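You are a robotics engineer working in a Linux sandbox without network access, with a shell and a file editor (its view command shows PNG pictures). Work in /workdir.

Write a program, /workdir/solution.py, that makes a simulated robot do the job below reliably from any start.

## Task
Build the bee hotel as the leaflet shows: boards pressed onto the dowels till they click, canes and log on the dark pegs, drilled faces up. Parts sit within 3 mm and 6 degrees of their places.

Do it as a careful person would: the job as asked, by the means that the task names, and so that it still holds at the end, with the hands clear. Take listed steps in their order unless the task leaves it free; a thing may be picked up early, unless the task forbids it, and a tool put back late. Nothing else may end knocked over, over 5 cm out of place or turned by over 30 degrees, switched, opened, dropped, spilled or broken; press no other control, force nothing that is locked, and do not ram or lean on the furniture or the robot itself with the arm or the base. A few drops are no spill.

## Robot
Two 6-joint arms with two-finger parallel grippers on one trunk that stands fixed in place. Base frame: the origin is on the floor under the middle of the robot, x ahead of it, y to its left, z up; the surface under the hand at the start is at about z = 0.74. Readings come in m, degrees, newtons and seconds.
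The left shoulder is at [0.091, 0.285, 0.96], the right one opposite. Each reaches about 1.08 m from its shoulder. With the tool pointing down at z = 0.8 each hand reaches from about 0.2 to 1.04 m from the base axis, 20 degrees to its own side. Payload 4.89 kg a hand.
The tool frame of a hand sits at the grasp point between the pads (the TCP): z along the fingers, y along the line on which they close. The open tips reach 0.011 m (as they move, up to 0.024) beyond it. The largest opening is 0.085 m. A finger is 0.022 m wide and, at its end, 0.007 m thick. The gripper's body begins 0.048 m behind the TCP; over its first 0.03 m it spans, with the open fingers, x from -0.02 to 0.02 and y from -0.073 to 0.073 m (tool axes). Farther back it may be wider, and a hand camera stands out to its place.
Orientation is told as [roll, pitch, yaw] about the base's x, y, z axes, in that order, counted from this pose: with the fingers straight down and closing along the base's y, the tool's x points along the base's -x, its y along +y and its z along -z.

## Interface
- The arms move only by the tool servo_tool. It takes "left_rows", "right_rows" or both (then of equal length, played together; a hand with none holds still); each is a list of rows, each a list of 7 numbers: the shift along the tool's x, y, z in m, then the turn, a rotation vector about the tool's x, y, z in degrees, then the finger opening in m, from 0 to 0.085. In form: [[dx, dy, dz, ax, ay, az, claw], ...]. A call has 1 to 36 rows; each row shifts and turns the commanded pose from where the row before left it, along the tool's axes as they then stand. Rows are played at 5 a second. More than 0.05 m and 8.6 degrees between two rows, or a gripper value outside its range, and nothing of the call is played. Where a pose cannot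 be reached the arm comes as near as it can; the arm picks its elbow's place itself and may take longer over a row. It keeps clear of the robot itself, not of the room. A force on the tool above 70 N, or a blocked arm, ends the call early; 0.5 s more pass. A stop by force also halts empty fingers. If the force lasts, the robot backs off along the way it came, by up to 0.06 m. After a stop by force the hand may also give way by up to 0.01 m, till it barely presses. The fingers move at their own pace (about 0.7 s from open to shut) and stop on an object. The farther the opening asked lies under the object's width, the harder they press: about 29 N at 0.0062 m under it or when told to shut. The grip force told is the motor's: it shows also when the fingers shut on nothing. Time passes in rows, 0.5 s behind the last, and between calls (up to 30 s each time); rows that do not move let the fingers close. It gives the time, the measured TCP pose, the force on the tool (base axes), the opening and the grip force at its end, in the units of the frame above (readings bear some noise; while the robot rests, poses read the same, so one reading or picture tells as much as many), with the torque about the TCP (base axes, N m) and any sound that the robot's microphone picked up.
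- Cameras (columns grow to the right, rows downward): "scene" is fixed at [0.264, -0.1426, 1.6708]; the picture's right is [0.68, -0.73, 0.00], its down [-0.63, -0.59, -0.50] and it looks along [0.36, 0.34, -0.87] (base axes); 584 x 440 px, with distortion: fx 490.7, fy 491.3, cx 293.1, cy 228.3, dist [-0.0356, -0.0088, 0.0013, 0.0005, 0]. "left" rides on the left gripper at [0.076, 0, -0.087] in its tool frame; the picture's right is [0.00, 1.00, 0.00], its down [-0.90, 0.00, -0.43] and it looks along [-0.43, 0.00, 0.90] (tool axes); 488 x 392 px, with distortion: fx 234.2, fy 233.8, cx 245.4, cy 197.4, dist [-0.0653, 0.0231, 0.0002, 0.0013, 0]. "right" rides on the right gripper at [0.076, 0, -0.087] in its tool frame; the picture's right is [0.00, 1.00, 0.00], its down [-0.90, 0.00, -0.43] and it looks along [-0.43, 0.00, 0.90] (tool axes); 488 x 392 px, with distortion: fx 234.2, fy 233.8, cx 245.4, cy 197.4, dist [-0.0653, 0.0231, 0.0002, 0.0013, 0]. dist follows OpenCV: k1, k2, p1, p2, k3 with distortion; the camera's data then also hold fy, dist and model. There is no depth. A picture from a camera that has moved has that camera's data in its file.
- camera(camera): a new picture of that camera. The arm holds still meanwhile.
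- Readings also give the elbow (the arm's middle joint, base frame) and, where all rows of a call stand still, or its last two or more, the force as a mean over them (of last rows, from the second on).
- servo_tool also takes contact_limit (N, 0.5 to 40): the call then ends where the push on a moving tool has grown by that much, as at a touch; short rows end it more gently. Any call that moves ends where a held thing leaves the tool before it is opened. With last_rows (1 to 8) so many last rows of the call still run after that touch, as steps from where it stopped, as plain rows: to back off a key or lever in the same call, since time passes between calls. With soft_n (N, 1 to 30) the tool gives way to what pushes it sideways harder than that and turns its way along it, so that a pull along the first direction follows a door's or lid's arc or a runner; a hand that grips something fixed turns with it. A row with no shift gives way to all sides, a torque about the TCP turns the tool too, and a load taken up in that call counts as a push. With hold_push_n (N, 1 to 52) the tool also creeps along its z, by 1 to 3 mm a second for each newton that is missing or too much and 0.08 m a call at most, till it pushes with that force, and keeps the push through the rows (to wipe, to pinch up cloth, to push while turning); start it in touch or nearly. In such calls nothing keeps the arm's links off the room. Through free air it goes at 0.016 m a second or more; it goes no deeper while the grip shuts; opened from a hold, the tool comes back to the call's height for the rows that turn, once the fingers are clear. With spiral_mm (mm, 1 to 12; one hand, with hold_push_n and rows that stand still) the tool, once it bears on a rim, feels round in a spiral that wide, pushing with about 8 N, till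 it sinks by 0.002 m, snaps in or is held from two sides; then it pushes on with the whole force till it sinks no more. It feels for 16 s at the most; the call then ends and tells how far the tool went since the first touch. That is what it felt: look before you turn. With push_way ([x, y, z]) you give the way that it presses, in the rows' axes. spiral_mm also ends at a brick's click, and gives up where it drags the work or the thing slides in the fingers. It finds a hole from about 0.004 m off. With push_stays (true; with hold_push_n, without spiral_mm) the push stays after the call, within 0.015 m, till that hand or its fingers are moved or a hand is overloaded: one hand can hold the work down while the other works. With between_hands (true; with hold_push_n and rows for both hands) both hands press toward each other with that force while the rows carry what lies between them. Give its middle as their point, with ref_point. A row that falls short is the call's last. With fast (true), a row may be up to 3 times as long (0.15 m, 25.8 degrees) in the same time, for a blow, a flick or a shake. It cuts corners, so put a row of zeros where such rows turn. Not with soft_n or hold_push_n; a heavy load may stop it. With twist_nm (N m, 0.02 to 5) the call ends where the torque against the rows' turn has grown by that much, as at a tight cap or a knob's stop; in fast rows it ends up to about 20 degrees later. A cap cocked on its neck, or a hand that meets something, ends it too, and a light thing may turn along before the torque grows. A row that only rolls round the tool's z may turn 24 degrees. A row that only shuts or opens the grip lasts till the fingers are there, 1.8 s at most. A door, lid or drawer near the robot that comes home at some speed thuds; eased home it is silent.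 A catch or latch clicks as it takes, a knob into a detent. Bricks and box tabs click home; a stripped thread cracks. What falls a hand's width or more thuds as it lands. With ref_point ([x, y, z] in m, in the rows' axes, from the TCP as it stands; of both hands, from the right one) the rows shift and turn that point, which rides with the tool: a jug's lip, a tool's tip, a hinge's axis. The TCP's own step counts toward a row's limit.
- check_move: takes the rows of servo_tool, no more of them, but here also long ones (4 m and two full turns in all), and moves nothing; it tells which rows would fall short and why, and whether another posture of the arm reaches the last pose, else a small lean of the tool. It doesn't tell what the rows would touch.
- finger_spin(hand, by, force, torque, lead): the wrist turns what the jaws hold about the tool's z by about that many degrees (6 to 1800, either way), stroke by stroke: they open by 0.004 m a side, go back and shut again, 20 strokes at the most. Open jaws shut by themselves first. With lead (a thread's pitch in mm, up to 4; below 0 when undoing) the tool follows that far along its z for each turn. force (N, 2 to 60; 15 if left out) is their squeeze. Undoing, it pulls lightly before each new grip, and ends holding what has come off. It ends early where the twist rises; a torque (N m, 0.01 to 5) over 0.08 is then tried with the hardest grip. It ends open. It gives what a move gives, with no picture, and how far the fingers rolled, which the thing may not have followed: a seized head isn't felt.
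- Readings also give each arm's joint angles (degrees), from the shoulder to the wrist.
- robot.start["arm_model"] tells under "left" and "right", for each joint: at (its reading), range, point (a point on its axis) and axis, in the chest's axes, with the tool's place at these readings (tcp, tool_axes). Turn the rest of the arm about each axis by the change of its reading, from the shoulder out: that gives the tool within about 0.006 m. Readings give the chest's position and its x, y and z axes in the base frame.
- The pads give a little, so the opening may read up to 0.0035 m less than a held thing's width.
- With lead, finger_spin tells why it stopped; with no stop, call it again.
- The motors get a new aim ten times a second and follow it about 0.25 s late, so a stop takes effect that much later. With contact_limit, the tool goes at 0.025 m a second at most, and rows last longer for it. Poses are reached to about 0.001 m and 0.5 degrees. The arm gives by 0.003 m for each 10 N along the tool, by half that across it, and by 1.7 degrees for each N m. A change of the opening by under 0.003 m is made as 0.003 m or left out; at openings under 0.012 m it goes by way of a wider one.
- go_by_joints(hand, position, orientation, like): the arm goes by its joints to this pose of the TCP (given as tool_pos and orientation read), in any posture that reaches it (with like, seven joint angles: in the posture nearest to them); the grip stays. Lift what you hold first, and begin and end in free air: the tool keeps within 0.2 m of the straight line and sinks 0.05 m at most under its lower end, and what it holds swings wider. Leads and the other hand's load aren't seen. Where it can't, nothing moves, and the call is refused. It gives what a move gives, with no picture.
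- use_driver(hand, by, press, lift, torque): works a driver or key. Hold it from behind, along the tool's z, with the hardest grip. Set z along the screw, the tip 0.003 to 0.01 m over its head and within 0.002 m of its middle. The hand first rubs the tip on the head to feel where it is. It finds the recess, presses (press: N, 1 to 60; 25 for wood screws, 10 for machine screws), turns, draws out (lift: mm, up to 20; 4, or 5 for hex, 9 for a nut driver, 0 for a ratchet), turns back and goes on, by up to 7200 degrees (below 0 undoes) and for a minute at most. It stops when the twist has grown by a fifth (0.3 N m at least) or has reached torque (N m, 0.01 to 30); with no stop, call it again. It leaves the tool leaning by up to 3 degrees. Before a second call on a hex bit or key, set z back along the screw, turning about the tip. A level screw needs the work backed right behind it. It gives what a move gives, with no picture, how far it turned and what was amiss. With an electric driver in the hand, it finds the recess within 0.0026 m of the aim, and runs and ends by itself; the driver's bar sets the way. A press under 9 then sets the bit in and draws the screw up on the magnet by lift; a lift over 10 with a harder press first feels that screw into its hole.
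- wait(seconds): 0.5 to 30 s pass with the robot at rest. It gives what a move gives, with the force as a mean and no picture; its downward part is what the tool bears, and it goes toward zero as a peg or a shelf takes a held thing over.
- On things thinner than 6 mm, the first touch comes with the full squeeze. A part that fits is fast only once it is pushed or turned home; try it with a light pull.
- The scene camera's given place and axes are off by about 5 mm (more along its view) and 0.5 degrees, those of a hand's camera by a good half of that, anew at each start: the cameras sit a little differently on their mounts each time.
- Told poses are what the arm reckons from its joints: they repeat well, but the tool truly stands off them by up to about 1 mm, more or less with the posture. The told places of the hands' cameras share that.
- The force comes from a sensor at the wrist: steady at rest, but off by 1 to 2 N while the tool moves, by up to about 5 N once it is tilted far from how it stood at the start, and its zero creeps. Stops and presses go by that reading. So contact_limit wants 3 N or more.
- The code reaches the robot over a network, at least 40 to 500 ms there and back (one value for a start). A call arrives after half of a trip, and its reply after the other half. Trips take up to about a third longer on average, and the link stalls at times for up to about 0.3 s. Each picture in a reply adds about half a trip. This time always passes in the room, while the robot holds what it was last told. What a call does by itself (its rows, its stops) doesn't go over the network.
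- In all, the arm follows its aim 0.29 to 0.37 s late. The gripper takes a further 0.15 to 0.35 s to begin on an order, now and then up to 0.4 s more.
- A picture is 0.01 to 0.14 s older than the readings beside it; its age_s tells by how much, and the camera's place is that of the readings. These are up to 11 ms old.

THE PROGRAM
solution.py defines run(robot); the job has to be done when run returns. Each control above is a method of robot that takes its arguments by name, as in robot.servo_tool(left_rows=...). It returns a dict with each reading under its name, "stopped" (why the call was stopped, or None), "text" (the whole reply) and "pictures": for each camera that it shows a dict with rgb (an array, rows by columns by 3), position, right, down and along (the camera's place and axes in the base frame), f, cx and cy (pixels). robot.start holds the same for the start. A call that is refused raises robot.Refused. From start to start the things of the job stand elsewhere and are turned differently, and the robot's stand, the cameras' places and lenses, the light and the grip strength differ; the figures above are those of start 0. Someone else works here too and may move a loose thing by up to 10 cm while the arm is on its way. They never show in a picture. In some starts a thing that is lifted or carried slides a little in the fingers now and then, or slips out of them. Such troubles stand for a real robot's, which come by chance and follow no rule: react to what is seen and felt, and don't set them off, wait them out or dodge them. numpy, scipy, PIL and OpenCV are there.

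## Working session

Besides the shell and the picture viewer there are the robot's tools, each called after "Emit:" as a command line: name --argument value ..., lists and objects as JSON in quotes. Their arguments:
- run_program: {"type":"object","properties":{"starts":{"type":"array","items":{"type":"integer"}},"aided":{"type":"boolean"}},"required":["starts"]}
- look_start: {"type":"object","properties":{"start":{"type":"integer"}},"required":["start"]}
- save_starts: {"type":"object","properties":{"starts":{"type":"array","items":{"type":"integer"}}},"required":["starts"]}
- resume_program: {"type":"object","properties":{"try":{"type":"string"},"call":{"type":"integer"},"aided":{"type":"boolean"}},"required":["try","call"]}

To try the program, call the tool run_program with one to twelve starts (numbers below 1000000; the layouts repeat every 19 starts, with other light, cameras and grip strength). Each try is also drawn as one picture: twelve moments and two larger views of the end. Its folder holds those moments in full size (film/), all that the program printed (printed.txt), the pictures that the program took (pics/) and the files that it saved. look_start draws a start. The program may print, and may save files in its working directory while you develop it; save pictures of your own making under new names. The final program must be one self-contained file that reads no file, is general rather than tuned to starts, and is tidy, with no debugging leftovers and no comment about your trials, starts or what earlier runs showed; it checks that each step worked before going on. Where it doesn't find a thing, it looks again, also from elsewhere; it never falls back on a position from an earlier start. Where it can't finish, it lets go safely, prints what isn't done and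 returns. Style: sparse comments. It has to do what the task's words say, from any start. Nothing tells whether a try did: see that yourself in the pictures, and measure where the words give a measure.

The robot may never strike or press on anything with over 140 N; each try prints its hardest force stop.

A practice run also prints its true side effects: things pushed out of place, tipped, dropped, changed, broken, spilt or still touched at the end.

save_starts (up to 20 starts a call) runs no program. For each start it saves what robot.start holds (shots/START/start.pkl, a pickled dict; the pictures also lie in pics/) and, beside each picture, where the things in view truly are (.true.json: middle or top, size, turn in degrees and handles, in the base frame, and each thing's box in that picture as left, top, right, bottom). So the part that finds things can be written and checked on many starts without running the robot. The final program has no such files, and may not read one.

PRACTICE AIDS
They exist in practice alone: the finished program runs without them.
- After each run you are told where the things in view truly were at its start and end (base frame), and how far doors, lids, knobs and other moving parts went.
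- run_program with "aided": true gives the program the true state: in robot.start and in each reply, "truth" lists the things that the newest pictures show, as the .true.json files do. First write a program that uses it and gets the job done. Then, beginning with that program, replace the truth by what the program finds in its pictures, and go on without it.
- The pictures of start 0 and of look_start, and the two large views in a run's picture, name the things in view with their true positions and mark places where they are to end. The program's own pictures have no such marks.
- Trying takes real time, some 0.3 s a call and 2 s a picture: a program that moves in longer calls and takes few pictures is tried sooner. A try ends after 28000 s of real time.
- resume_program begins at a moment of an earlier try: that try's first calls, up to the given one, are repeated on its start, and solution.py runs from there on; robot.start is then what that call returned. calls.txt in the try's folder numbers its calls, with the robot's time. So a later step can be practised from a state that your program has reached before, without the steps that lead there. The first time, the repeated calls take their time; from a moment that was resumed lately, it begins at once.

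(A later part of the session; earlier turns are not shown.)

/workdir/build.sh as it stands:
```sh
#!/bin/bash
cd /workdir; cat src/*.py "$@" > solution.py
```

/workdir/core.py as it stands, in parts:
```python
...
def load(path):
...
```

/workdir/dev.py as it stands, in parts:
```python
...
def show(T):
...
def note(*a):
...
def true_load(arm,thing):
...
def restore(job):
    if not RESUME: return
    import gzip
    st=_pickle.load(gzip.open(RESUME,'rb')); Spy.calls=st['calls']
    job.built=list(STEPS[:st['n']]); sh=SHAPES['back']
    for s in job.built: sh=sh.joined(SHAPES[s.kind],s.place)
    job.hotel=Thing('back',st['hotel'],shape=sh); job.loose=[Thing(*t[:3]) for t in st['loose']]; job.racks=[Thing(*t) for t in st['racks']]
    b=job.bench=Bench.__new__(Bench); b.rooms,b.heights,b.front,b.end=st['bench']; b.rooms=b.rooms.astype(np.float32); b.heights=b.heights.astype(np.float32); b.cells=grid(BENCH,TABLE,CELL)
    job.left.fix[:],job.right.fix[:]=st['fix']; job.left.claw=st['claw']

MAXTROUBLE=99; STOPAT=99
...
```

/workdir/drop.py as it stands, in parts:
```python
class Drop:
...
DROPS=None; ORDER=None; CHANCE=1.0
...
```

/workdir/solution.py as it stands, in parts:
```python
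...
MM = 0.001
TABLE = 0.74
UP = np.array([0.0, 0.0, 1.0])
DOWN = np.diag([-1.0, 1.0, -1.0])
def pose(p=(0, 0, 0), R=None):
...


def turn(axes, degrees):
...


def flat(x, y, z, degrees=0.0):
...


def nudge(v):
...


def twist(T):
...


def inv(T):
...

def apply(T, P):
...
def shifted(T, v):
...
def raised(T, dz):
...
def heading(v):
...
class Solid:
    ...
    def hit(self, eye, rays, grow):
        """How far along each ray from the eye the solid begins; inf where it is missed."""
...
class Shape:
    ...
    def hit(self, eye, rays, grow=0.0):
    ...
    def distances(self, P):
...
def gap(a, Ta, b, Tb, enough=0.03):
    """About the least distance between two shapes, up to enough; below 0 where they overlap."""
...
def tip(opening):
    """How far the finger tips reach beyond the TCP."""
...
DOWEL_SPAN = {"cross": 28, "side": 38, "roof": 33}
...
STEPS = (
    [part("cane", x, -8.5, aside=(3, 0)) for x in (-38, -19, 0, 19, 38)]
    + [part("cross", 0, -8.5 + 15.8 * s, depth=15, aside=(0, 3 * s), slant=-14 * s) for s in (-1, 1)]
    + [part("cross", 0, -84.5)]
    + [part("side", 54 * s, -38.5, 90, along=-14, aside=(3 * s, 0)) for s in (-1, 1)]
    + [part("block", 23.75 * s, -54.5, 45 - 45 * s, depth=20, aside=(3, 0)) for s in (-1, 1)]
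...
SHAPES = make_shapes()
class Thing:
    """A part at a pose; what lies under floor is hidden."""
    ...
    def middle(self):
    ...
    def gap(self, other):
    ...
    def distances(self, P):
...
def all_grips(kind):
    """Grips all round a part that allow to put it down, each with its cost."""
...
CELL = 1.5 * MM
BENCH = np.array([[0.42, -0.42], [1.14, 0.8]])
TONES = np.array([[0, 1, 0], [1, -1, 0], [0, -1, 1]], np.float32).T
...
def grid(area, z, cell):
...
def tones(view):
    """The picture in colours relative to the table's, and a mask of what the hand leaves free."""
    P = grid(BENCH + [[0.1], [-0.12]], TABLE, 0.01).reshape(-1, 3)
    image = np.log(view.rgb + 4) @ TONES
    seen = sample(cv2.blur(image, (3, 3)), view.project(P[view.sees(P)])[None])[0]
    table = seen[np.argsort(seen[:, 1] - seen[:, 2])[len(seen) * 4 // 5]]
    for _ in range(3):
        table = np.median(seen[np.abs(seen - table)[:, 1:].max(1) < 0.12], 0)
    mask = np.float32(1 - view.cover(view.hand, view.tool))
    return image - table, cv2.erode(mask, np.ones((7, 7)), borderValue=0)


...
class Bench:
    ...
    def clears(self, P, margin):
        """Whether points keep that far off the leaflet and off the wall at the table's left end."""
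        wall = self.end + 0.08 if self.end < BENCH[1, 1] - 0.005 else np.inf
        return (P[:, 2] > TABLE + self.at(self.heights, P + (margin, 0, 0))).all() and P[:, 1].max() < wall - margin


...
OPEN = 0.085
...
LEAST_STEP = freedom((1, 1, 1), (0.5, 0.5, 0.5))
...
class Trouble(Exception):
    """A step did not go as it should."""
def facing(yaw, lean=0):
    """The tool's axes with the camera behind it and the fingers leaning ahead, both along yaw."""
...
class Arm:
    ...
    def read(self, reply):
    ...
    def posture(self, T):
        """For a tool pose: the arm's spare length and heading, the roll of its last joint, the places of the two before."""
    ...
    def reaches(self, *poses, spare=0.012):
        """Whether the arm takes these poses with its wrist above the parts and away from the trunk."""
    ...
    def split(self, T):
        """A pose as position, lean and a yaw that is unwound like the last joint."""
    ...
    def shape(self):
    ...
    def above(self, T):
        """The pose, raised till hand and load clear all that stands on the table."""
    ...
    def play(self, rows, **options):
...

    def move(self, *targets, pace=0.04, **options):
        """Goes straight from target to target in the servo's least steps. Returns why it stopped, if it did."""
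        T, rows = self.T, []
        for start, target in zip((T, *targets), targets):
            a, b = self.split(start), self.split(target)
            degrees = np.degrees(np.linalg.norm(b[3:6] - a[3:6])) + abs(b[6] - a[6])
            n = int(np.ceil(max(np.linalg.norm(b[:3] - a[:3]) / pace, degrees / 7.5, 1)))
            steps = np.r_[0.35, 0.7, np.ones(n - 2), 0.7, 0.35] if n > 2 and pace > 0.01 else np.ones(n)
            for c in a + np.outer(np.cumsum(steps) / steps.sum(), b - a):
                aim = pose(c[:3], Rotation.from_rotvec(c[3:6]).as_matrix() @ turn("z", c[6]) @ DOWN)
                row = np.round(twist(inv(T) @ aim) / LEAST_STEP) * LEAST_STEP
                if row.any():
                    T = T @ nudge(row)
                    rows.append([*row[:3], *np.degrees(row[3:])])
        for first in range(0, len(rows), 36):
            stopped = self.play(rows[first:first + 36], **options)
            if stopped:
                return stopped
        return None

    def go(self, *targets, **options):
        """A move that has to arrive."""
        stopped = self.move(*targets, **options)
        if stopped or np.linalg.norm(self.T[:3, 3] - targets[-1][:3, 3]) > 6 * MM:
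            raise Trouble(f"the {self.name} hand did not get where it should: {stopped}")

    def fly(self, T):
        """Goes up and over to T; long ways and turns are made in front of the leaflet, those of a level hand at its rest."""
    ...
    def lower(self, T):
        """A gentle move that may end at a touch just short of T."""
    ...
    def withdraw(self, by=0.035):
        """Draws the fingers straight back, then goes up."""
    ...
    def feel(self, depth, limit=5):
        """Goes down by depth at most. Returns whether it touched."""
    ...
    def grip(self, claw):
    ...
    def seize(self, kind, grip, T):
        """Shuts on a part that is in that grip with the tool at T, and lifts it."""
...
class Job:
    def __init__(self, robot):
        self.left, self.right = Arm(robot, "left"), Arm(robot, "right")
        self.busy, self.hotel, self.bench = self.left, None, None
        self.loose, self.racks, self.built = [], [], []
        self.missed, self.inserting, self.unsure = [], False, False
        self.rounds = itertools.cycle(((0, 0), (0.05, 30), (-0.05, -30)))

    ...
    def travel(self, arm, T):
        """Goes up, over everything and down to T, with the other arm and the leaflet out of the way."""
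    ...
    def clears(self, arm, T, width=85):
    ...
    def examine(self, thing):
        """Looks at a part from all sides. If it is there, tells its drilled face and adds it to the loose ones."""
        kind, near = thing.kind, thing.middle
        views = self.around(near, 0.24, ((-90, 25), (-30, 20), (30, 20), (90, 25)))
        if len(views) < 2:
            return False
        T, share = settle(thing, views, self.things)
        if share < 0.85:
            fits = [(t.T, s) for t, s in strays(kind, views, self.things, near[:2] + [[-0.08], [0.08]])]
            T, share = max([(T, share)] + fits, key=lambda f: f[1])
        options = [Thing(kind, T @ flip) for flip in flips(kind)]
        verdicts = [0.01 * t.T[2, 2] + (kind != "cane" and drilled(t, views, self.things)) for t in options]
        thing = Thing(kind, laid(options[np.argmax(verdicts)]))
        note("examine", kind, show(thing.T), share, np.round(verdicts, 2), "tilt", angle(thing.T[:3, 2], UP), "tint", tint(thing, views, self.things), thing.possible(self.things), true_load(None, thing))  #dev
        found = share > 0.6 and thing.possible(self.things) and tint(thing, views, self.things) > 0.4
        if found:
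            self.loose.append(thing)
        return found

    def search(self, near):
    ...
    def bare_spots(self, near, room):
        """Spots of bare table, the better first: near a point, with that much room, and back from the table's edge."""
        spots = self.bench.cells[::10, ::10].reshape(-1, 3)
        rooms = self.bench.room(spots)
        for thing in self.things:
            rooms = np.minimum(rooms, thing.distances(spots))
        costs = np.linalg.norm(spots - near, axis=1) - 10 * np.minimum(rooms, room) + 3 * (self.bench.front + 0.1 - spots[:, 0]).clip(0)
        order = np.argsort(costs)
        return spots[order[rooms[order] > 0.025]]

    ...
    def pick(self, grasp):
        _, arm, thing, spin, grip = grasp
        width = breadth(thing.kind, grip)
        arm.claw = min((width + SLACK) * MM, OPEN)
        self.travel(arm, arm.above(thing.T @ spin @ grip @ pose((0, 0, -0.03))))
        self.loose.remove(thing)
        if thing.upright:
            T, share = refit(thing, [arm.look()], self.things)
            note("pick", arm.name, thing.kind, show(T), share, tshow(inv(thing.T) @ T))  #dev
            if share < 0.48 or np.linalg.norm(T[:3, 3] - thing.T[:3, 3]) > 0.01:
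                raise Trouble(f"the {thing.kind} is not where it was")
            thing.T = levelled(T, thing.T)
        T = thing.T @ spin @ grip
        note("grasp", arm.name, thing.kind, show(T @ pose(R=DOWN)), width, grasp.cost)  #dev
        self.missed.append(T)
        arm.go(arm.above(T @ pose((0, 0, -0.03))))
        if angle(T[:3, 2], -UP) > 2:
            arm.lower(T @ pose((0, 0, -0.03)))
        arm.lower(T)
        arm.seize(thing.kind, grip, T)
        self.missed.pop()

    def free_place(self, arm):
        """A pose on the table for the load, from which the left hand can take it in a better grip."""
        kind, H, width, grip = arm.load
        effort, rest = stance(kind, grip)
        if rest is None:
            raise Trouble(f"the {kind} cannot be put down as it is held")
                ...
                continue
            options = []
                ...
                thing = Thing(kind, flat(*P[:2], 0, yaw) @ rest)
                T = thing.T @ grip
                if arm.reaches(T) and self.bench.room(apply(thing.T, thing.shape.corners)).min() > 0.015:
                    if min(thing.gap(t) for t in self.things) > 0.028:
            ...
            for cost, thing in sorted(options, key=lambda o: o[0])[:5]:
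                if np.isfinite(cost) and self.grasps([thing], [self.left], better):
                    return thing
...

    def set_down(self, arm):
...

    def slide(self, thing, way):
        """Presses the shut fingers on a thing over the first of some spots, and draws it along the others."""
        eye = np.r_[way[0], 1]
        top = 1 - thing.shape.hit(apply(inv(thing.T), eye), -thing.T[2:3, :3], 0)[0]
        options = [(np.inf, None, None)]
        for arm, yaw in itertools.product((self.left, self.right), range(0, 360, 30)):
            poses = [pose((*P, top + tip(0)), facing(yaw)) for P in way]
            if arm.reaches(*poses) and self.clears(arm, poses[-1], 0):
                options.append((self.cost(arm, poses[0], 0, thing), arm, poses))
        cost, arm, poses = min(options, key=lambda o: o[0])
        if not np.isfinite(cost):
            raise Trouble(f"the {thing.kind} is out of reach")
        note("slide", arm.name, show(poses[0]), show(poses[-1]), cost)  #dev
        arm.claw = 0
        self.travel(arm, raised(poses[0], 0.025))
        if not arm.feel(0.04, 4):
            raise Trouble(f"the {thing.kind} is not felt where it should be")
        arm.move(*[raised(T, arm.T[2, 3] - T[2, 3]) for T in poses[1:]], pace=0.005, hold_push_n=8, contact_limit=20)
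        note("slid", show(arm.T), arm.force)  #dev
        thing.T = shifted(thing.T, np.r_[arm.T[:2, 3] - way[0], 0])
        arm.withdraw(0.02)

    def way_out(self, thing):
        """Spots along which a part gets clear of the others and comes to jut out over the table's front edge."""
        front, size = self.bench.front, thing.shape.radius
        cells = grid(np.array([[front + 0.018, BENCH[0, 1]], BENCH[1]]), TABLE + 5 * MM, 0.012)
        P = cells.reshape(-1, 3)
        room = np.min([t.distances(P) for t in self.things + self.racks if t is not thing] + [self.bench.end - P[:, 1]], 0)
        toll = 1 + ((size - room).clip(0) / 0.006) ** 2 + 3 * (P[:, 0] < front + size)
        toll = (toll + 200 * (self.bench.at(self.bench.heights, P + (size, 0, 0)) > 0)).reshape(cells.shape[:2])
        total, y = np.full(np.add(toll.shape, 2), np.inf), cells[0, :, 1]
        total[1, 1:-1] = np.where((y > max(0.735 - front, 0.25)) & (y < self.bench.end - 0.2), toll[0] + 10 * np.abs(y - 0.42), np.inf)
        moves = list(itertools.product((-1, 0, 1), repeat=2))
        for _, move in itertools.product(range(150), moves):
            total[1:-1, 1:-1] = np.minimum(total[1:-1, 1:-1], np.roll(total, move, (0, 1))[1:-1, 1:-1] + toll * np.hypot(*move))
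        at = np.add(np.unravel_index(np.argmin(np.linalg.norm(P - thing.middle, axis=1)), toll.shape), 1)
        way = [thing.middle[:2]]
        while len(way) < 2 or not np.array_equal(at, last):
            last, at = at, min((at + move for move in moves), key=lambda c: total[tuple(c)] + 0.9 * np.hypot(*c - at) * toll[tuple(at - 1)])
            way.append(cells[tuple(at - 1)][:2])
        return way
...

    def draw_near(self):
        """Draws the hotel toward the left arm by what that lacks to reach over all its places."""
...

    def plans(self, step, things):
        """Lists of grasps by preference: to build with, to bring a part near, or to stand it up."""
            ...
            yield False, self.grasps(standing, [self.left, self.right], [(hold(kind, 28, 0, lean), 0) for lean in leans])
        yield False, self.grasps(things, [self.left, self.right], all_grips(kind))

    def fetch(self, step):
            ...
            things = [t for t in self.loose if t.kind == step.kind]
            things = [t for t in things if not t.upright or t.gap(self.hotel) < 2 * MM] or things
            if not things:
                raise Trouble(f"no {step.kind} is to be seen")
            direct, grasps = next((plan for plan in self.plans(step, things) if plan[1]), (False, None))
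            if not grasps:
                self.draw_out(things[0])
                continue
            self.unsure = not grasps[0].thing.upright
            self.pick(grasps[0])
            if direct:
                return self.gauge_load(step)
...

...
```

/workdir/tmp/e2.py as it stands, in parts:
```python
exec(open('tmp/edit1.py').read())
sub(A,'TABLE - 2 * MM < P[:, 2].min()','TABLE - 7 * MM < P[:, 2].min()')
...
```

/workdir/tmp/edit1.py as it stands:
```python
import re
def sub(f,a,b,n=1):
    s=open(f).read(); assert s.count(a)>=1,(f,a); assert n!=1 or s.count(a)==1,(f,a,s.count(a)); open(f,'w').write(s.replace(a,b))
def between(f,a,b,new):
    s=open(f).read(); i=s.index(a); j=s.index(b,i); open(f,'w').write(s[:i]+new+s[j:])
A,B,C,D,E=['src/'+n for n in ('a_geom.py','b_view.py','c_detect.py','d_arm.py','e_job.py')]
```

View /workdir/tmp/m.png

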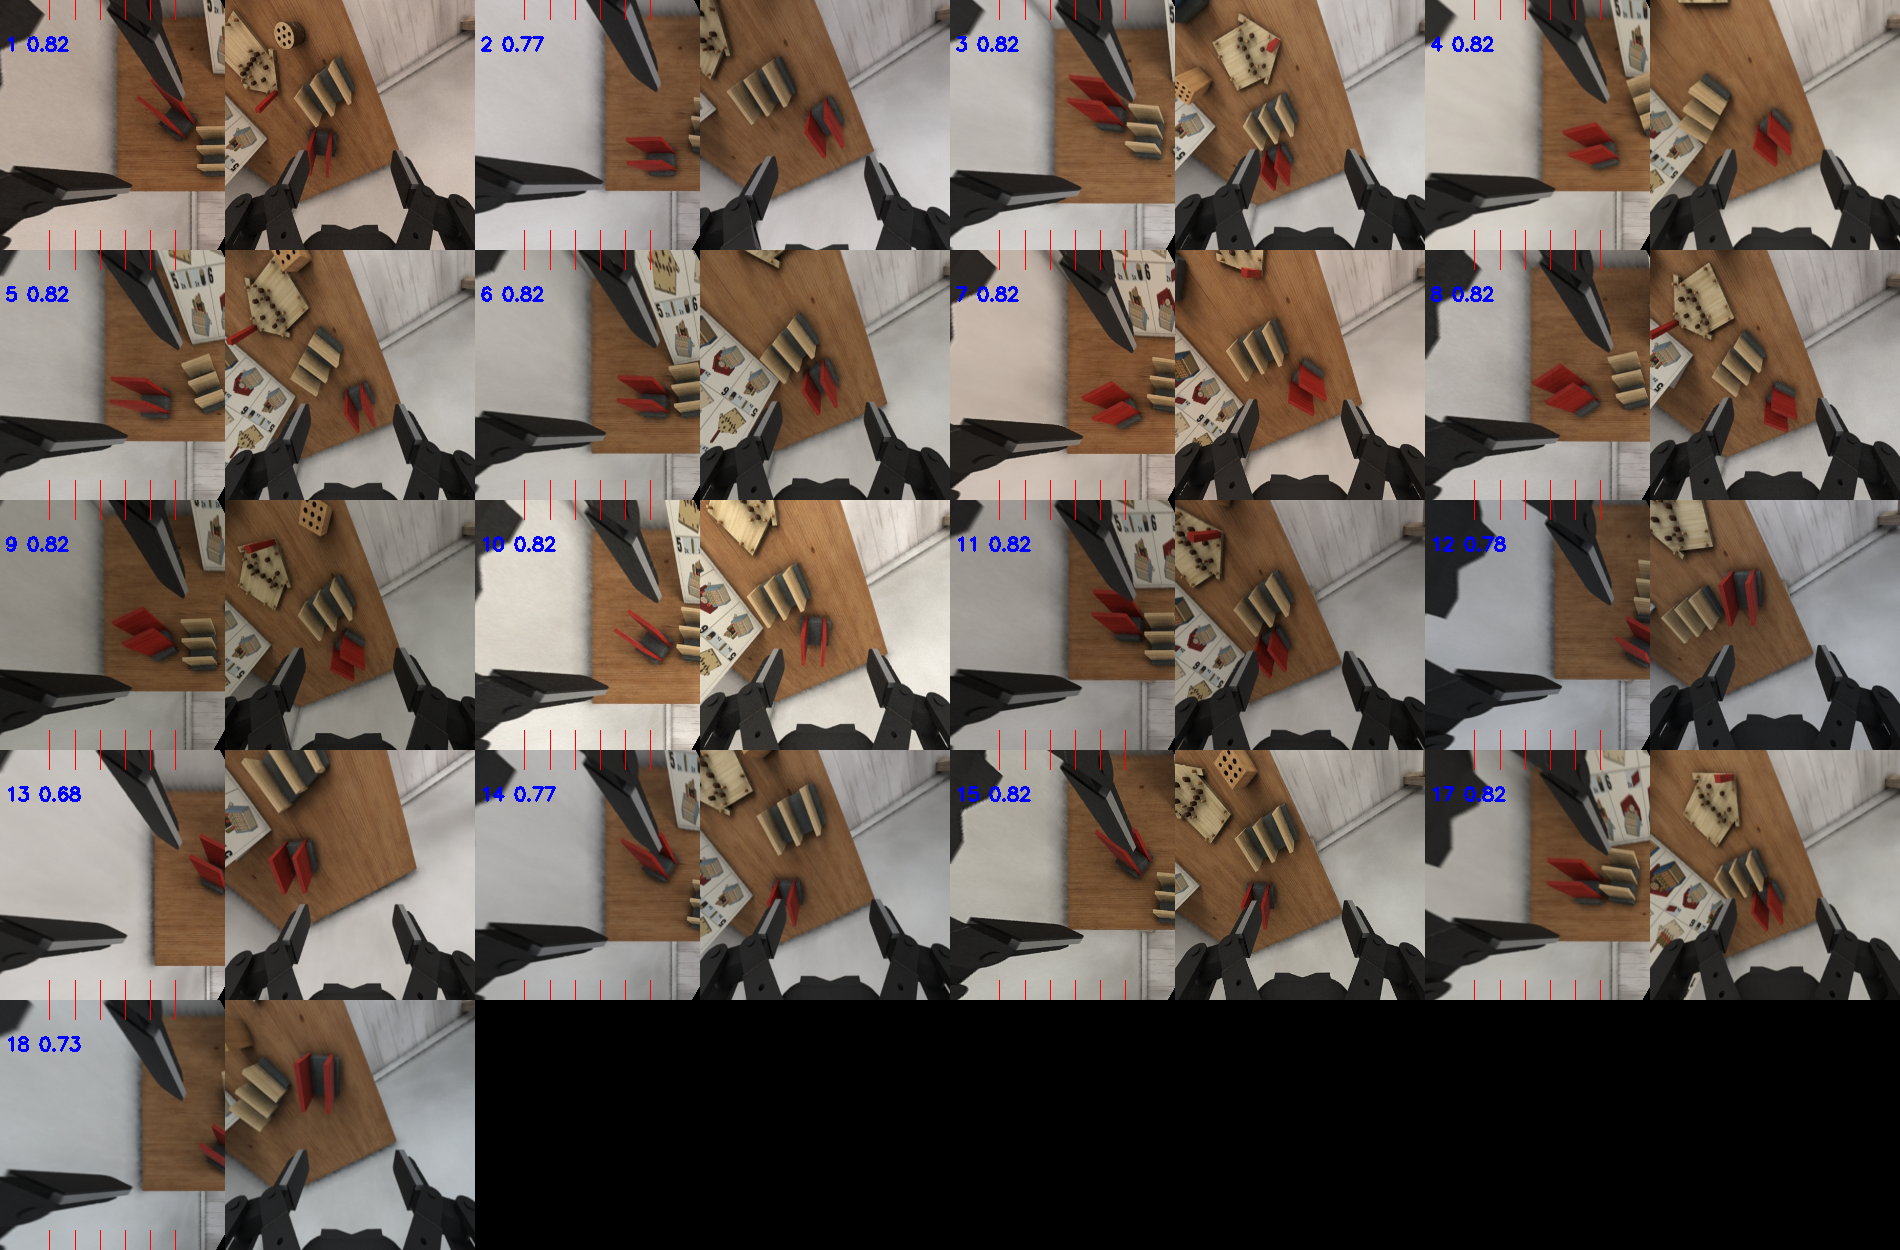

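```bash
cd /workdir && cat > lg.sh <<'EOF'
#!/bin/bash
# lg.sh run [from-step] [width]
awk -v s="${2:-0}" '/^checkpoint/{on=($2>=s)} on' /workdir/runs/$1/log.txt | grep -vE '^(candidate|calibrate|stock|hotel|gripped|aligned|felt|load  |pick|press|seated .* 0.[789])|> .*(touch|force on the tool changed|heard: snap|\[.hardest)' | awk '/^stray/{if(k++>0)next} !/^stray/{k=0} 1' | cut -c1-${3:-170}
EOF
for s in 49 50 53 56; do echo "== $s"; ./lg.sh 033_start$s 0 | awk '/^checkpoint 1/{on=1} on&&/met something/{c++} c<1' | grep -v "^load" ; done
```

```text
== 49
checkpoint 0 call 44 roof cpu 65
grasp left roof [755.3 573.9 854.9 | -0.01 0.00 87.10] 12 0.532
DROPPED roof [724.2 456.9 979.2 | 179.90 0.60 -173.80]
TROUBLE let go on purpose
stray roof [798.9 477.7 788.1 | 90.62 66.60 1.22] 0.949 true [ 0.1  0.6 -0.3] tilt 156
examine roof [779.6 427.4 834.2 | 156.51 -0.14 90.64] 0.946 [-0.35  4.61 -0.32  0.01] tilt 156.508 tint 0.779 True true [0.2 0.3 0.5] tilt 156
stray roof [800.0 377.7 787.7 | 89.31 -66.63 -178.72] 0.947 true [-0.1  0.6  0.3] tilt 156
slide left [799.6 427.8 827.1 | 180.00 0.00 180.00] [875.5 384.0 827.1 | 180.00 0.00 180.00] 0.092
slid [875.6 383.9 768.1 | -179.80 -0.10 179.90] [ 0.3 -0.3  0.5]
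examine roof [776.2 427.2 832.9 | 154.52 -0.06 90.36] 0.939 [-0.12  4.04 -0.46  0.01] tilt 154.519 tint 0.712 True true [ 0.6  0.4 -0.1] tilt 154
slide left [797.7 427.4 825.4 | 180.00 0.00 180.00] [875.5 384.0 825.4 | 180.00 0.00 180.00] 0.284
slid [874.5 383.7 765.4 | 179.60 -0.10 179.90] [0.3 0.5 0. ]
examine roof [775.4 427.1 832.9 | -154.44 0.15 -89.68] 0.945 [-0.15  0.01 -0.45  4.04] tilt 154.439 tint 0.731 True true [-0.7 -0.1 -0.2] tilt 154
slide left [797.0 427.3 825.4 | 180.00 0.00 180.00] [875.5 396.0 825.4 | 180.00 0.00 180.00] 0.49
slid [875.3 396.4 766.5 | 179.90 -0.10 179.90] [-0.1  0.6  0.1]
examine roof [774.6 427.2 832.9 | -154.36 0.12 -89.81] 0.95 [-0.12  0.01 -0.41  4.03] tilt 154.363 tint 0.733 True true [-0.6  0.1 -0.3] tilt 154
slide left [796.2 427.4 825.3 | 180.00 0.00 180.00] [875.5 396.0 825.3 | 180.00 0.00 180.00] 0.726
slid [874.8 396.4 763.8 | 179.80 -0.20 179.90] [0.6 2.  1.8]
examine roof [773.9 427.0 832.8 | 154.46 -0.02 90.21] 0.932 [ 0.01 -0.14  4.04 -0.4 ] tilt 154.46 tint 0.73 True true [ 0.9  0.6 -0. ] tilt 154
slide left [795.5 427.1 825.3 | 180.00 0.00 180.00] [875.5 396.0 825.3 | 180.00 0.00 180.00] 0.954
slid [874.7 395.8 764.4 | 180.00 -0.30 180.00] [ 0.3  0.5 -0.5]
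examine roof [773.3 427.1 832.8 | 154.36 -0.05 90.16] 0.941 [ 4.04 -0.41  0.01 -0.18] tilt 154.355 tint 0.731 True true [ 0.8  0.2 -0.2] tilt 154
grasp left roof [768.9 427.1 841.8 | -25.64 -0.05 90.16] 12 18.488
set_down [870.0 375.0 840.0 | 180.00 0.00 180.00] [870.3 375.0 852.3 | 0.00 -0.10 0.00]
examine roof [869.5 367.2 840.0 | 180.00 0.00 179.87] 0.891 [ 0.01 -0.29  4.   -0.  ] tilt 180.0 tint 0.757 True true [-0.5  0.8  0. ] tilt 180
grasp left roof [863.5 367.2 836.4 | 0.00 -30.00 -0.13] 12 9.973
set_down [861.3 325.8 790.0 | -100.00 -90.00 0.00] [862.0 329.7 795.5 | 0.00 60.00 -100.00]
examine roof [861.4 326.1 790.0 | -100.01 -90.00 0.00] 0.945 [ 0.68  0.01 -0.34 -2.  ] tilt 90.0 tint 0.746 True true [-0.  -0.2  0.6] tilt 90
grasp left roof [868.5 366.0 780.5 | 0.00 45.00 79.99] 12 4.363
TROUBLE the left hand met something on its way down
stray roof [869.9 375.1 839.6 | 179.97 0.08 -100.09] 0.947 true [-0.8  0.1 -0.4] tilt 90
examine roof [861.1 326.1 790.0 | -79.81 90.00 0.00] 0.935 [-2.   -0.33  0.01  0.68] tilt 90.0 tint 0.741 True true [0.  0.1 0.7] tilt 90
stray roof [869.9 375.2 739.5 | 0.03 -0.02 79.89] 0.94 true [0.8 0.1 0.5] tilt 90
grasp left roof [874.2 399.0 836.4 | -0.00 30.00 79.81] 12 4.47
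set_down [885.0 375.0 740.0 | 0.00 0.00 80.00] [877.0 329.8 814.1 | 0.00 -59.80 80.00]
examine roof [885.0 375.1 740.0 | -0.00 0.00 79.81] 0.943 [ 0.01 -0.34 -2.01 -0.33] tilt 0.0 tint 0.725 True true [ 0.9  0.2 -0. ] tilt 0
grasp left roof [821.4 572.5 854.9 | 0.01 0.00 86.68] 12 0.546
checkpoint 1 call 319 side cpu 207
grasp left side [952.2 93.2 811.0 | -0.01 -30.00 -13.64] 12 2.125
set_down [840.0 90.0 740.0 | 0.00 0.00 80.00] [837.8 77.7 802.7 | 0.00 -30.20 80.00]
DROPPED side [780.2 85.8 934.0 | -178.90 21.10 -154.30]
TROUBLE let go on purpose
stray side [894.7 156.1 746.6 | 58.38 2.63 71.89] 0.944 true [0.2 1.1 0.2] tilt 121
examine side [894.4 155.9 747.3 | 58.75 2.38 72.03] 0.917 [ 0.01 -0.01] tilt 58.782 tint 0.966 True true [0.6 0.7 0.1] tilt 121
stray side [894.4 156.1 747.0 | -59.13 -2.65 -108.07] 0.937 true [-0.3 -1.1  0.2] tilt 121
grasp left side [902.2 106.3 779.2 | 34.27 23.02 -91.60] 70 14.26
set_down [866.8 82.5 792.0 | -40.00 -90.00 0.00] [830.5 93.7 838.4 | 0.00 -60.26 50.00]
TROUBLE the left hand did not get where it should: None
find_hotel [0.76, 0.28, 0.34, 0.28, 0.28, 0.76]
set_down [648.2 277.5 792.0 | -140.00 -90.00 0.00] [665.5 311.3 838.4 | 0.00 -60.26 -50.00]
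examine side [701.2 321.9 792.0 | 139.58 90.00 0.00] 0.975 [-0.43  0.41] tilt 90.0 tint 0.934 True true [ 0.  -0.4 -0.8] tilt 90
grasp right side [662.0 288.5 840.4 | -0.00 -30.00 40.42] 12 3.965
set_down [645.0 75.0 740.0 | 0.00 0.00 140.00] [608.1 106.0 791.3 | 0.00 60.20 140.00]
examine side [647.5 73.8 740.0 | -0.00 -0.00 139.51] 0.889 [ 0.01 -1.98] tilt 0.0 tint 0.574 True true [-0.2 -0.5 -0. ] tilt 0
grasp left side [658.4 64.3 806.0 | 0.00 0.00 -40.47] 12 0.174
== 50
checkpoint 0 call 44 roof cpu 69
grasp left roof [664.6 439.0 855.4 | 0.01 0.01 61.23] 12 0.389
      > 126.0 left ['heard: thud']
DROPPED roof [669.4 288.8 979.6 | -179.90 0.00 174.80]
TROUBLE let go on purpose
stray roof [667.1 321.9 740.1 | 0.13 -0.05 9.81] 0.88 true [-0.2 -0.8 -0.1] tilt 0
examine roof [667.2 321.7 740.0 | -0.00 0.00 9.77] 0.932 [ 0.01 -0.23 -1.97  0.  ] tilt 0.0 tint 0.825 True true [-0.3 -0.6 -0. ] tilt 0
stray roof [617.8 313.3 790.1 | -75.05 -89.84 -95.14] 0.876 true [-0.1  0.8 -0.2] tilt 0
grasp left roof [667.6 321.8 847.0 | -0.00 0.00 10.03] 12 0.053
checkpoint 1 call 111 side cpu 89
grasp left side [898.7 39.0 813.2 | 0.00 -14.99 9.42] 12 1.332
set_down [825.0 105.0 740.0 | 0.00 0.00 20.00] [819.0 102.8 805.4 | 0.00 -14.91 20.00]
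      > 272.9 left ['heard: thud']
DROPPED side [819.1 102.2 936.7 | -179.90 15.50 -160.00]
TROUBLE let go on purpose
stray side [825.3 104.2 740.0 | 0.19 -0.18 19.87] 0.978 true [-0.2 -0.  -0. ] tilt 0
examine side [825.0 104.1 740.0 | 0.00 0.00 19.89] 0.979 [ 0.01 -1.94] tilt 0.0 tint 0.854 True true [ 0.  -0.1 -0. ] tilt 0
stray side [825.3 104.2 740.1 | 0.18 -0.17 19.87] 0.978 true [-0.2 -0.  -0.1] tilt 0
grasp left side [811.8 99.1 806.0 | 0.00 0.00 19.84] 12 0.28
== 53
checkpoint 0 call 44 roof cpu 59
grasp left roof [823.2 571.1 854.7 | -0.00 -0.00 54.69] 12 0.281
DROPPED roof [823.3 571.9 946.1 | -180.00 -0.10 -125.10]
TROUBLE let go on purpose
stray roof [852.8 612.0 795.9 | 45.96 89.81 -79.59] 0.864 true [-2.   0.4  0.1] tilt 0
examine roof [823.7 571.3 746.7 | 0.00 -0.00 -125.34] 0.812 [-0.08 -1.92 -0.32  0.01] tilt 0.0 tint 0.706 True true [0.1 0.4 1.3] tilt 0
stray roof [794.7 530.7 796.2 | 146.59 -89.81 87.85] 0.862 true [ 2.   0.4 -0.1] tilt 0
grasp left roof [877.1 532.8 854.7 | -0.01 -0.00 54.72] 12 0.312
spiral -0.69 [ 0.   0.9 -0.1]
checkpoint 1 call 115 side cpu 93
grasp left side [862.9 71.5 813.2 | -0.01 0.00 8.38] 12 2.389
      > 265.5 left ['heard: thud']
DROPPED side [778.7 74.7 938.9 | -180.00 -0.10 -174.30]
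TROUBLE let go on purpose
stray side [799.3 70.2 757.4 | 65.33 -15.58 7.82] 0.95 true [0.6 1.2 0.8] tilt 66
examine side [800.1 6.4 787.7 | 114.81 15.85 -172.03] 0.927 [0.   0.64] tilt 113.808 tint 0.971 True true [-0.1 -0.8 -0.2] tilt 66
stray side [799.3 70.3 757.4 | -65.43 15.56 -172.19] 0.949 true [-0.6 -1.2  0.8] tilt 66
grasp left side [798.9 44.9 788.3 | -23.83 -2.16 1.73] 70 15.622
set_down [715.5 53.9 746.0 | 90.00 0.00 100.00] [750.8 55.6 761.4 | 0.00 15.21 -80.00]
examine side [784.0 64.6 746.0 | 90.00 0.00 -80.18] 0.95 [-0.24  0.13] tilt 90.0 tint 0.945 True true [ 0.5 -0.   0.6] tilt 90
grasp left side [751.0 49.7 761.7 | -0.00 30.00 -80.18] 70 12.713
set_down [800.0 0.0 792.0 | 0.00 -90.00 0.00] [765.0 16.7 800.6 | -0.00 -59.90 -90.00]
      > 407.0 left ['heard: thud', 'stopped in row 1 (left hand): the held thing left the tool; the commanded pose is now the measured one']
TROUBLE the side left the left hand
stray side [803.9 60.8 744.1 | -90.02 -0.44 120.81] 0.998 true [-0.8 -2.   0.3] tilt 90
examine side [803.8 60.8 746.0 | -90.00 -0.00 120.83] 0.991 [ 0.45 -0.43] tilt 90.0 tint 0.952 True true [-0.9  0.   0.2] tilt 90
stray side [803.9 60.8 744.0 | -89.99 -0.44 120.80] 0.998 true [-0.8 -2.   0.3] tilt 90
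grasp left side [773.7 42.9 757.1 | -0.00 0.00 -59.17] 70 13.116
set_down [784.5 8.9 746.0 | 90.00 -0.00 -100.00] [750.1 15.7 757.0 | 0.00 0.20 -100.00]
examine side [784.7 8.3 746.0 | 90.00 0.00 -100.24] 0.988 [ 0.   -0.31] tilt 90.0 tint 0.946 True true [ 0.6 -0.   0.2] tilt 90
grasp left side [758.6 60.8 761.7 | 0.00 30.00 79.76] 70 12.884
set_down [776.8 82.5 792.0 | -140.00 90.00 0.00] [740.0 93.0 838.6 | 0.00 -60.00 50.00]
== 56
checkpoint 0 call 44 roof cpu 63
grasp left roof [640.4 413.5 855.1 | 0.05 0.01 56.77] 12 0.369
      > 134.0 left ['heard: thud']
DROPPED roof [616.8 233.1 979.6 | 179.60 -0.20 148.00]
TROUBLE let go on purpose
seated [-0.05 0.03 0.03 | 0.02 0.33 -0.21] 0.099 0.653 
seated [-0.04 0.24 0.02 | 1.31 -0.30 -0.45] 0.205 2.53 
examine roof [614.8 270.8 740.0 | -0.00 0.00 -30.94] 0.844 [ 0.01 -0.   -0.22  0.  ] tilt 0.0 tint 0.897 True true [ 0.6 -0.6 -0. ] tilt 0
grasp left roof [615.0 269.5 847.0 | -0.00 0.00 -31.11] 12 0.245
checkpoint 1 call 112 side cpu 80
grasp left side [856.0 -38.9 813.8 | 0.00 -14.99 -27.97] 12 0.899
set_down [750.0 30.0 740.0 | 0.00 0.00 20.00] [743.8 27.8 804.8 | 0.00 -15.01 20.00]
      > 264.2 left ['heard: thud']
DROPPED side [763.8 -9.4 937.7 | -179.80 13.80 173.40]
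TROUBLE let go on purpose
stray side [563.3 -22.6 746.1 | -89.47 -0.65 -20.24] 0.93 true [0.3 0.4 1. ] tilt 90
examine side [563.6 -22.4 746.0 | -90.00 0.00 -20.38] 0.96 [ 0.6  -0.11] tilt 90.0 tint 0.572 True true [0.  0.  0.6] tilt 90
stray side [563.3 -22.6 746.1 | -89.44 -0.67 -20.25] 0.93 true [0.3 0.4 1. ] tilt 90
grasp left side [531.7 26.8 761.7 | -0.00 -30.00 -20.38] 70 14.687
set_down [731.8 -37.5 792.0 | -40.00 -90.00 0.00] [715.2 -2.9 839.2 | 0.00 59.80 50.00]
examine side [731.6 -38.0 792.0 | -40.15 -90.00 0.00] 0.877 [-0.   -0.39] tilt 90.0 tint 0.88 True true [-0.   0.4  0.1] tilt 90
grasp right side [684.2 2.0 840.4 | 0.00 30.00 139.85] 12 4.91
set_down [600.0 -45.0 740.0 | 0.00 0.00 -40.00] [563.2 -14.1 802.6 | -0.00 -60.20 -40.00]
examine side [600.3 -46.1 740.0 | 0.00 -0.00 -39.94] 0.905 [ 0.01 -2.01] tilt 0.0 tint 0.798 True true [-0.3 -0.1 -0. ] tilt 0
grasp left side [611.2 -55.2 806.0 | 0.00 -0.00 -39.97] 12 0.082
```

```bash
cd /workdir && cat > tmp/e3.py <<'EOF'
exec(open('tmp/edit1.py').read())
sub(C,'[1.14, 0.8]]','[1.14, 0.92]]')
sub(C,'BENCH + [[0.1], [-0.12]]','BENCH + [[0.1, 0.1], [-0.12, -0.24]]')
sub(C,'''        wall = self.end + 0.08 if self.end < BENCH[1, 1] - 0.005 else np.inf
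''','')
sub(C,'P[:, 1].max() < wall - margin','P[:, 1].max() < self.end + 0.005 - margin')
between(D,'    def move(self, *targets','    def go(self','''    def rows(self, targets, pace, swing=7.5):
        """Straight ways from target to target, in multiples of the servo's least steps."""
        T, rows = self.T, []
        for start, target in zip((T, *targets), targets):
            a, b = self.split(start), self.split(target)
            degrees = np.degrees(np.linalg.norm(b[3:6] - a[3:6])) + abs(b[6] - a[6])
            n = int(np.ceil(max(np.linalg.norm(b[:3] - a[:3]) / pace, degrees / swing, 1)))
            steps = np.r_[0.35, 0.7, np.ones(n - 2), 0.7, 0.35] if n > 2 and pace > 0.01 else np.ones(n)
            for c in a + np.outer(np.cumsum(steps) / steps.sum(), b - a):
                aim = pose(c[:3], Rotation.from_rotvec(c[3:6]).as_matrix() @ turn("z", c[6]) @ DOWN)
                row = np.round(twist(inv(T) @ aim) / LEAST_STEP) * LEAST_STEP
                if row.any():
                    T = T @ nudge(row)
                    rows.append([*row[:3], *np.degrees(row[3:])])
        return rows

    def can(self, *targets):
        """Whether the robot's own check finds nothing against a way through the targets."""
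        rows = [[*map(float, row), self.claw] for row in self.rows(targets, 0.1, 20)[:36]]
        return not rows or "fall short" not in self.robot.check_move(**{self.name + "_rows": rows})["text"]

    def move(self, *targets, pace=0.04, **options):
        """Goes through the targets. Returns why it stopped, if it did."""
        rows = self.rows(targets, pace)
        for first in range(0, len(rows), 36):
            stopped = self.play(rows[first:first + 36], **options)
            if stopped:
                return stopped
        return None

''')
sub(E,'self.loose, self.racks, self.built = [], [], []','self.loose, self.fallen, self.racks, self.built = [], [], [], []')
sub(E,'''        if found:
            self.loose.append(thing)
''','''        if found:
            self.loose.append(thing)
            self.fallen.append(thing)
''')
sub(E,'''        self.travel(arm, arm.above(thing.T @ spin @ grip @ pose((0, 0, -0.03))))
''','''        self.missed.append(thing.T @ spin @ grip)
        self.travel(arm, arm.above(self.missed[-1] @ pose((0, 0, -0.03))))
''')
sub(E,'''        self.missed.append(T)
''','')
sub(E,'''                if np.isfinite(cost) and self.grasps([thing], [self.left], better):''','''                T = thing.T @ grip
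                if np.isfinite(cost) and self.grasps([thing], [self.left], better) and arm.can(arm.above(T), T):''')
sub(E,'3 * (self.bench.front + 0.1 - spots[:, 0]).clip(0)','2 * (self.bench.front + 0.14 - spots[:, 0]).clip(0)')
between(E,'    def slide(self, thing, way):','    def draw_near(self):','''    def slide(self, thing, way):
        """Presses the shut fingers on a thing over the first of some spots, and draws it along the others."""
        top = 1 - thing.shape.hit(apply(inv(thing.T), (*way[0], 1)), -thing.T[2:3, :3], 0)[0]
        options = [(np.inf, None, None)]
        for arm, yaw, lean in itertools.product((self.left, self.right), range(0, 360, 30), (0, 25)):
            poses = [pose((*P, top), facing(yaw, lean)) @ pose((0, 0, -tip(0))) for P in way]
            if arm.reaches(*poses) and all(self.clears(arm, T, 0) for T in poses[::-3]):
                options.append((self.cost(arm, poses[0], 0, thing), arm, poses))
        cost, arm, poses = min(options, key=lambda o: o[0])
        if not np.isfinite(cost):
            raise Trouble(f"the {thing.kind} is out of reach")
        note("slide", arm.name, show(poses[0]), show(poses[-1]), cost)  #dev
        arm.claw = 0
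        self.travel(arm, raised(poses[0], 0.025))
        if not arm.feel(0.04, 4):
            raise Trouble(f"the {thing.kind} is not felt where it should be")
        poses = [raised(T, arm.T[2, 3] - T[2, 3]) for T in poses]
        arm.move(*poses[1:], pace=0.005, hold_push_n=8, push_way=(-arm.T[2, :3]).tolist(), contact_limit=20)
        note("slid", show(arm.T), arm.force)  #dev
        thing.T = shifted(thing.T, (arm.T - poses[0])[:3, 3] * [1, 1, 0])
        arm.move(raised(arm.T, 0.02), pace=0.008)

    @functools.cached_property
    def ledges(self):
        """Places along the table's front edge where a level hand takes what juts out: its arm and two poses on its way."""
        found = {}
        for arm in (self.left, self.right):
            arm.fly(arm.rest)
        for y, arm, slant in itertools.product(np.arange(0.12, self.bench.end - 0.1, 0.024), (self.left, self.right), (60, 45, 30)):
            R = turn("zyz", [-90 * arm.side, 90, -slant * arm.side])
            T = pose((self.bench.front - 0.012, y + 0.016 * arm.side, TABLE + 0.006), R) @ pose((0, 0, -tip(0.012)))
            before = shifted(T, (-0.065, 0.02 * arm.side, 0))
            if y not in found and arm.posture(before).joints[:, 1].max() < self.bench.end - 0.055:
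                if arm.can(arm.above(before), before, T, arm.above(T)):
                    found[y] = arm, before, T
        note("ledges", [(round(y, 2), a.name, round(heading(T[:3, 2]))) for y, (a, _, T) in found.items()])  #dev
        return found

    def way_out(self, thing):
        """Spots along which a part gets clear of the others and comes to jut out at one of the ledges."""
        front, size = self.bench.front, thing.shape.radius
        cells = grid(np.array([[front + 0.018, BENCH[0, 1]], BENCH[1]]), TABLE + 5 * MM, 0.012)
        P = cells.reshape(-1, 3)
        room = np.min([t.distances(P) for t in self.things + self.racks if t is not thing] + [self.bench.end - 0.08 - P[:, 1]], 0)
        toll = 1 + ((size - room).clip(0) / 0.006) ** 2 + 3 * (P[:, 0] < front + size)
        toll = (toll + 200 * (self.bench.at(self.bench.heights, P + (size, 0, 0)) > 0)).reshape(cells.shape[:2])
        total = np.full(np.add(toll.shape, 2), np.inf)
        total[1, 1:-1] = [t if any(abs(y - ledge) < 6 * MM for ledge in self.ledges) else 1e4 for y, t in zip(cells[0, :, 1], toll[0])]
        moves = list(itertools.product((-1, 0, 1), repeat=2))
        for _, move in itertools.product(range(150), moves):
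            total[1:-1, 1:-1] = np.minimum(total[1:-1, 1:-1], np.roll(total, move, (0, 1))[1:-1, 1:-1] + toll * np.hypot(*move))
        at = np.add(np.unravel_index(np.argmin(np.linalg.norm(P - thing.middle, axis=1)), toll.shape), 1)
        way = [thing.middle[:2]]
        while len(way) < 2 or not np.array_equal(at, last):
            last, at = at, min((at + move for move in moves), key=lambda c: total[tuple(c)] + 0.9 * np.hypot(*c - at) * toll[tuple(at - 1)])
            way.append(cells[tuple(at - 1)][:2])
        return way

    def draw_out(self, thing):
        """Draws a part that gives no hold a stretch toward the table's edge; there a flat board is taken by its faces."""
        way = self.way_out(thing)
        lying = thing.kind in DOWEL_SPAN and apply(thing.T, thing.shape.corners)[:, 2].max() < TABLE + 0.014
        self.loose.remove(thing)
        self.slide(thing, way if lying and len(way) < 11 else way[: np.clip(len(way) - 7, 3, 25 if lying else 9)])
        for y, (arm, before, T) in self.ledges.items():
            if lying and np.linalg.norm(thing.middle[:2] - (self.bench.front + 0.018, y)) < 5 * MM:
                note("ledge", arm.name, show(T), true_load(None, thing))  #dev
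                arm.claw, self.unsure = 0.04, True
                self.travel(arm, before)
                arm.lower(T)
                arm.seize(thing.kind, inv(thing.T) @ T, T)
                return self.set_down(arm)
        if not self.examine(thing):
            raise Trouble(f"the {thing.kind} has not followed the fingers")

''')
between(E,'''            things = [t for t in things if not t.upright or''','            self.unsure = not grasps[0]','''            if not things:
                raise Trouble(f"no {step.kind} is to be seen")
            fallen = [t for t in things if t in self.fallen]
            groups = [fallen] if any(t.gap(self.hotel) < 0.01 for t in fallen) else [fallen, things]
            direct, grasps = next((plan for group in groups for plan in self.plans(step, group) if plan[1]), (False, None))
            if not grasps:
                self.draw_out((fallen + things)[0])
                continue
''')
sub(E,'''        yield False, self.grasps(things, [self.left, self.right], all_grips(kind))''','''        if things:
            yield False, self.grasps(things, [self.left, self.right], all_grips(kind))''')
sub('dev.py',"    job.left.fix[:],job","    b.cells=b.cells[:,:b.rooms.shape[1]]\n    job.left.fix[:],job")
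EOF
python3 tmp/e3.py; cat > tmp/x.py <<'EOF'
ORDER=[15,16]; STOPAT=1; MAXTROUBLE=5; DROPS=[]
_gl=Job.gauge_load
def _g(self,step):
    if Drop.done: return _gl(self,step)
    Drop.done.add(0); arm=self.left; rng=np.random.default_rng(Drop.seed)
    self.loose=[t for t in self.loose if t.kind!='roof']; STEPS[1:2]=[]
    self.loose.append(Thing('block',flat(0,-2,0)));self.loose.pop()
    P=self.bare_spots(np.array([self.bench.front+rng.uniform(0.1,0.3),rng.uniform(0.2,0.55),TABLE]),0.07)[0]
    for yaw in rng.permutation(np.arange(0,360,15)):
        T=pose(P+0.065*UP,turn('xz',[35,yaw]))@pose(-SHAPES['roof'].middle)@inv(arm.load.H)
        if arm.reaches(T) and self.clears(arm,T): break
    self.travel(arm,T); arm.load=None; arm.grip(OPEN); arm.withdraw(0.06); raise Trouble('laid flat')
Job.gauge_load=_g
EOF
./build.sh dev.py drop.py tmp/x.py; python3 - <<'EOF'
import ast,sys
ast.parse(open('/workdir/solution.py').read())
EOF
cat > tmp/x.py <<'EOF'
ORDER=[15,16]; STOPAT=1; MAXTROUBLE=5; DROPS=[]
_gl=Job.gauge_load; _pl=Job.plans
def _g(self,step):
    if Drop.done: return _gl(self,step)
    Drop.done.add(0); arm=self.left; rng=np.random.default_rng(Drop.seed)
    P=self.bare_spots(np.array([self.bench.front+rng.uniform(0.1,0.3),rng.uniform(0.2,0.55),TABLE]),0.07)[0]
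    for yaw in rng.permutation(np.arange(0,360,15)):
        T=pose(P+0.065*UP,turn('xz',[35,yaw]))@pose(-SHAPES['roof'].middle)@inv(arm.load.H)
        if arm.reaches(T) and self.clears(arm,T): break
    self.travel(arm,T); arm.load=None; arm.grip(OPEN); arm.withdraw(0.06); raise Trouble('laid flat')
Job.gauge_load=_g
Job.plans=lambda self,step,things:_pl(self,step,[t for t in things if t in self.fallen or not Drop.done])
EOF
./build.sh dev.py drop.py tmp/x.py
```

```text
(no output)
```

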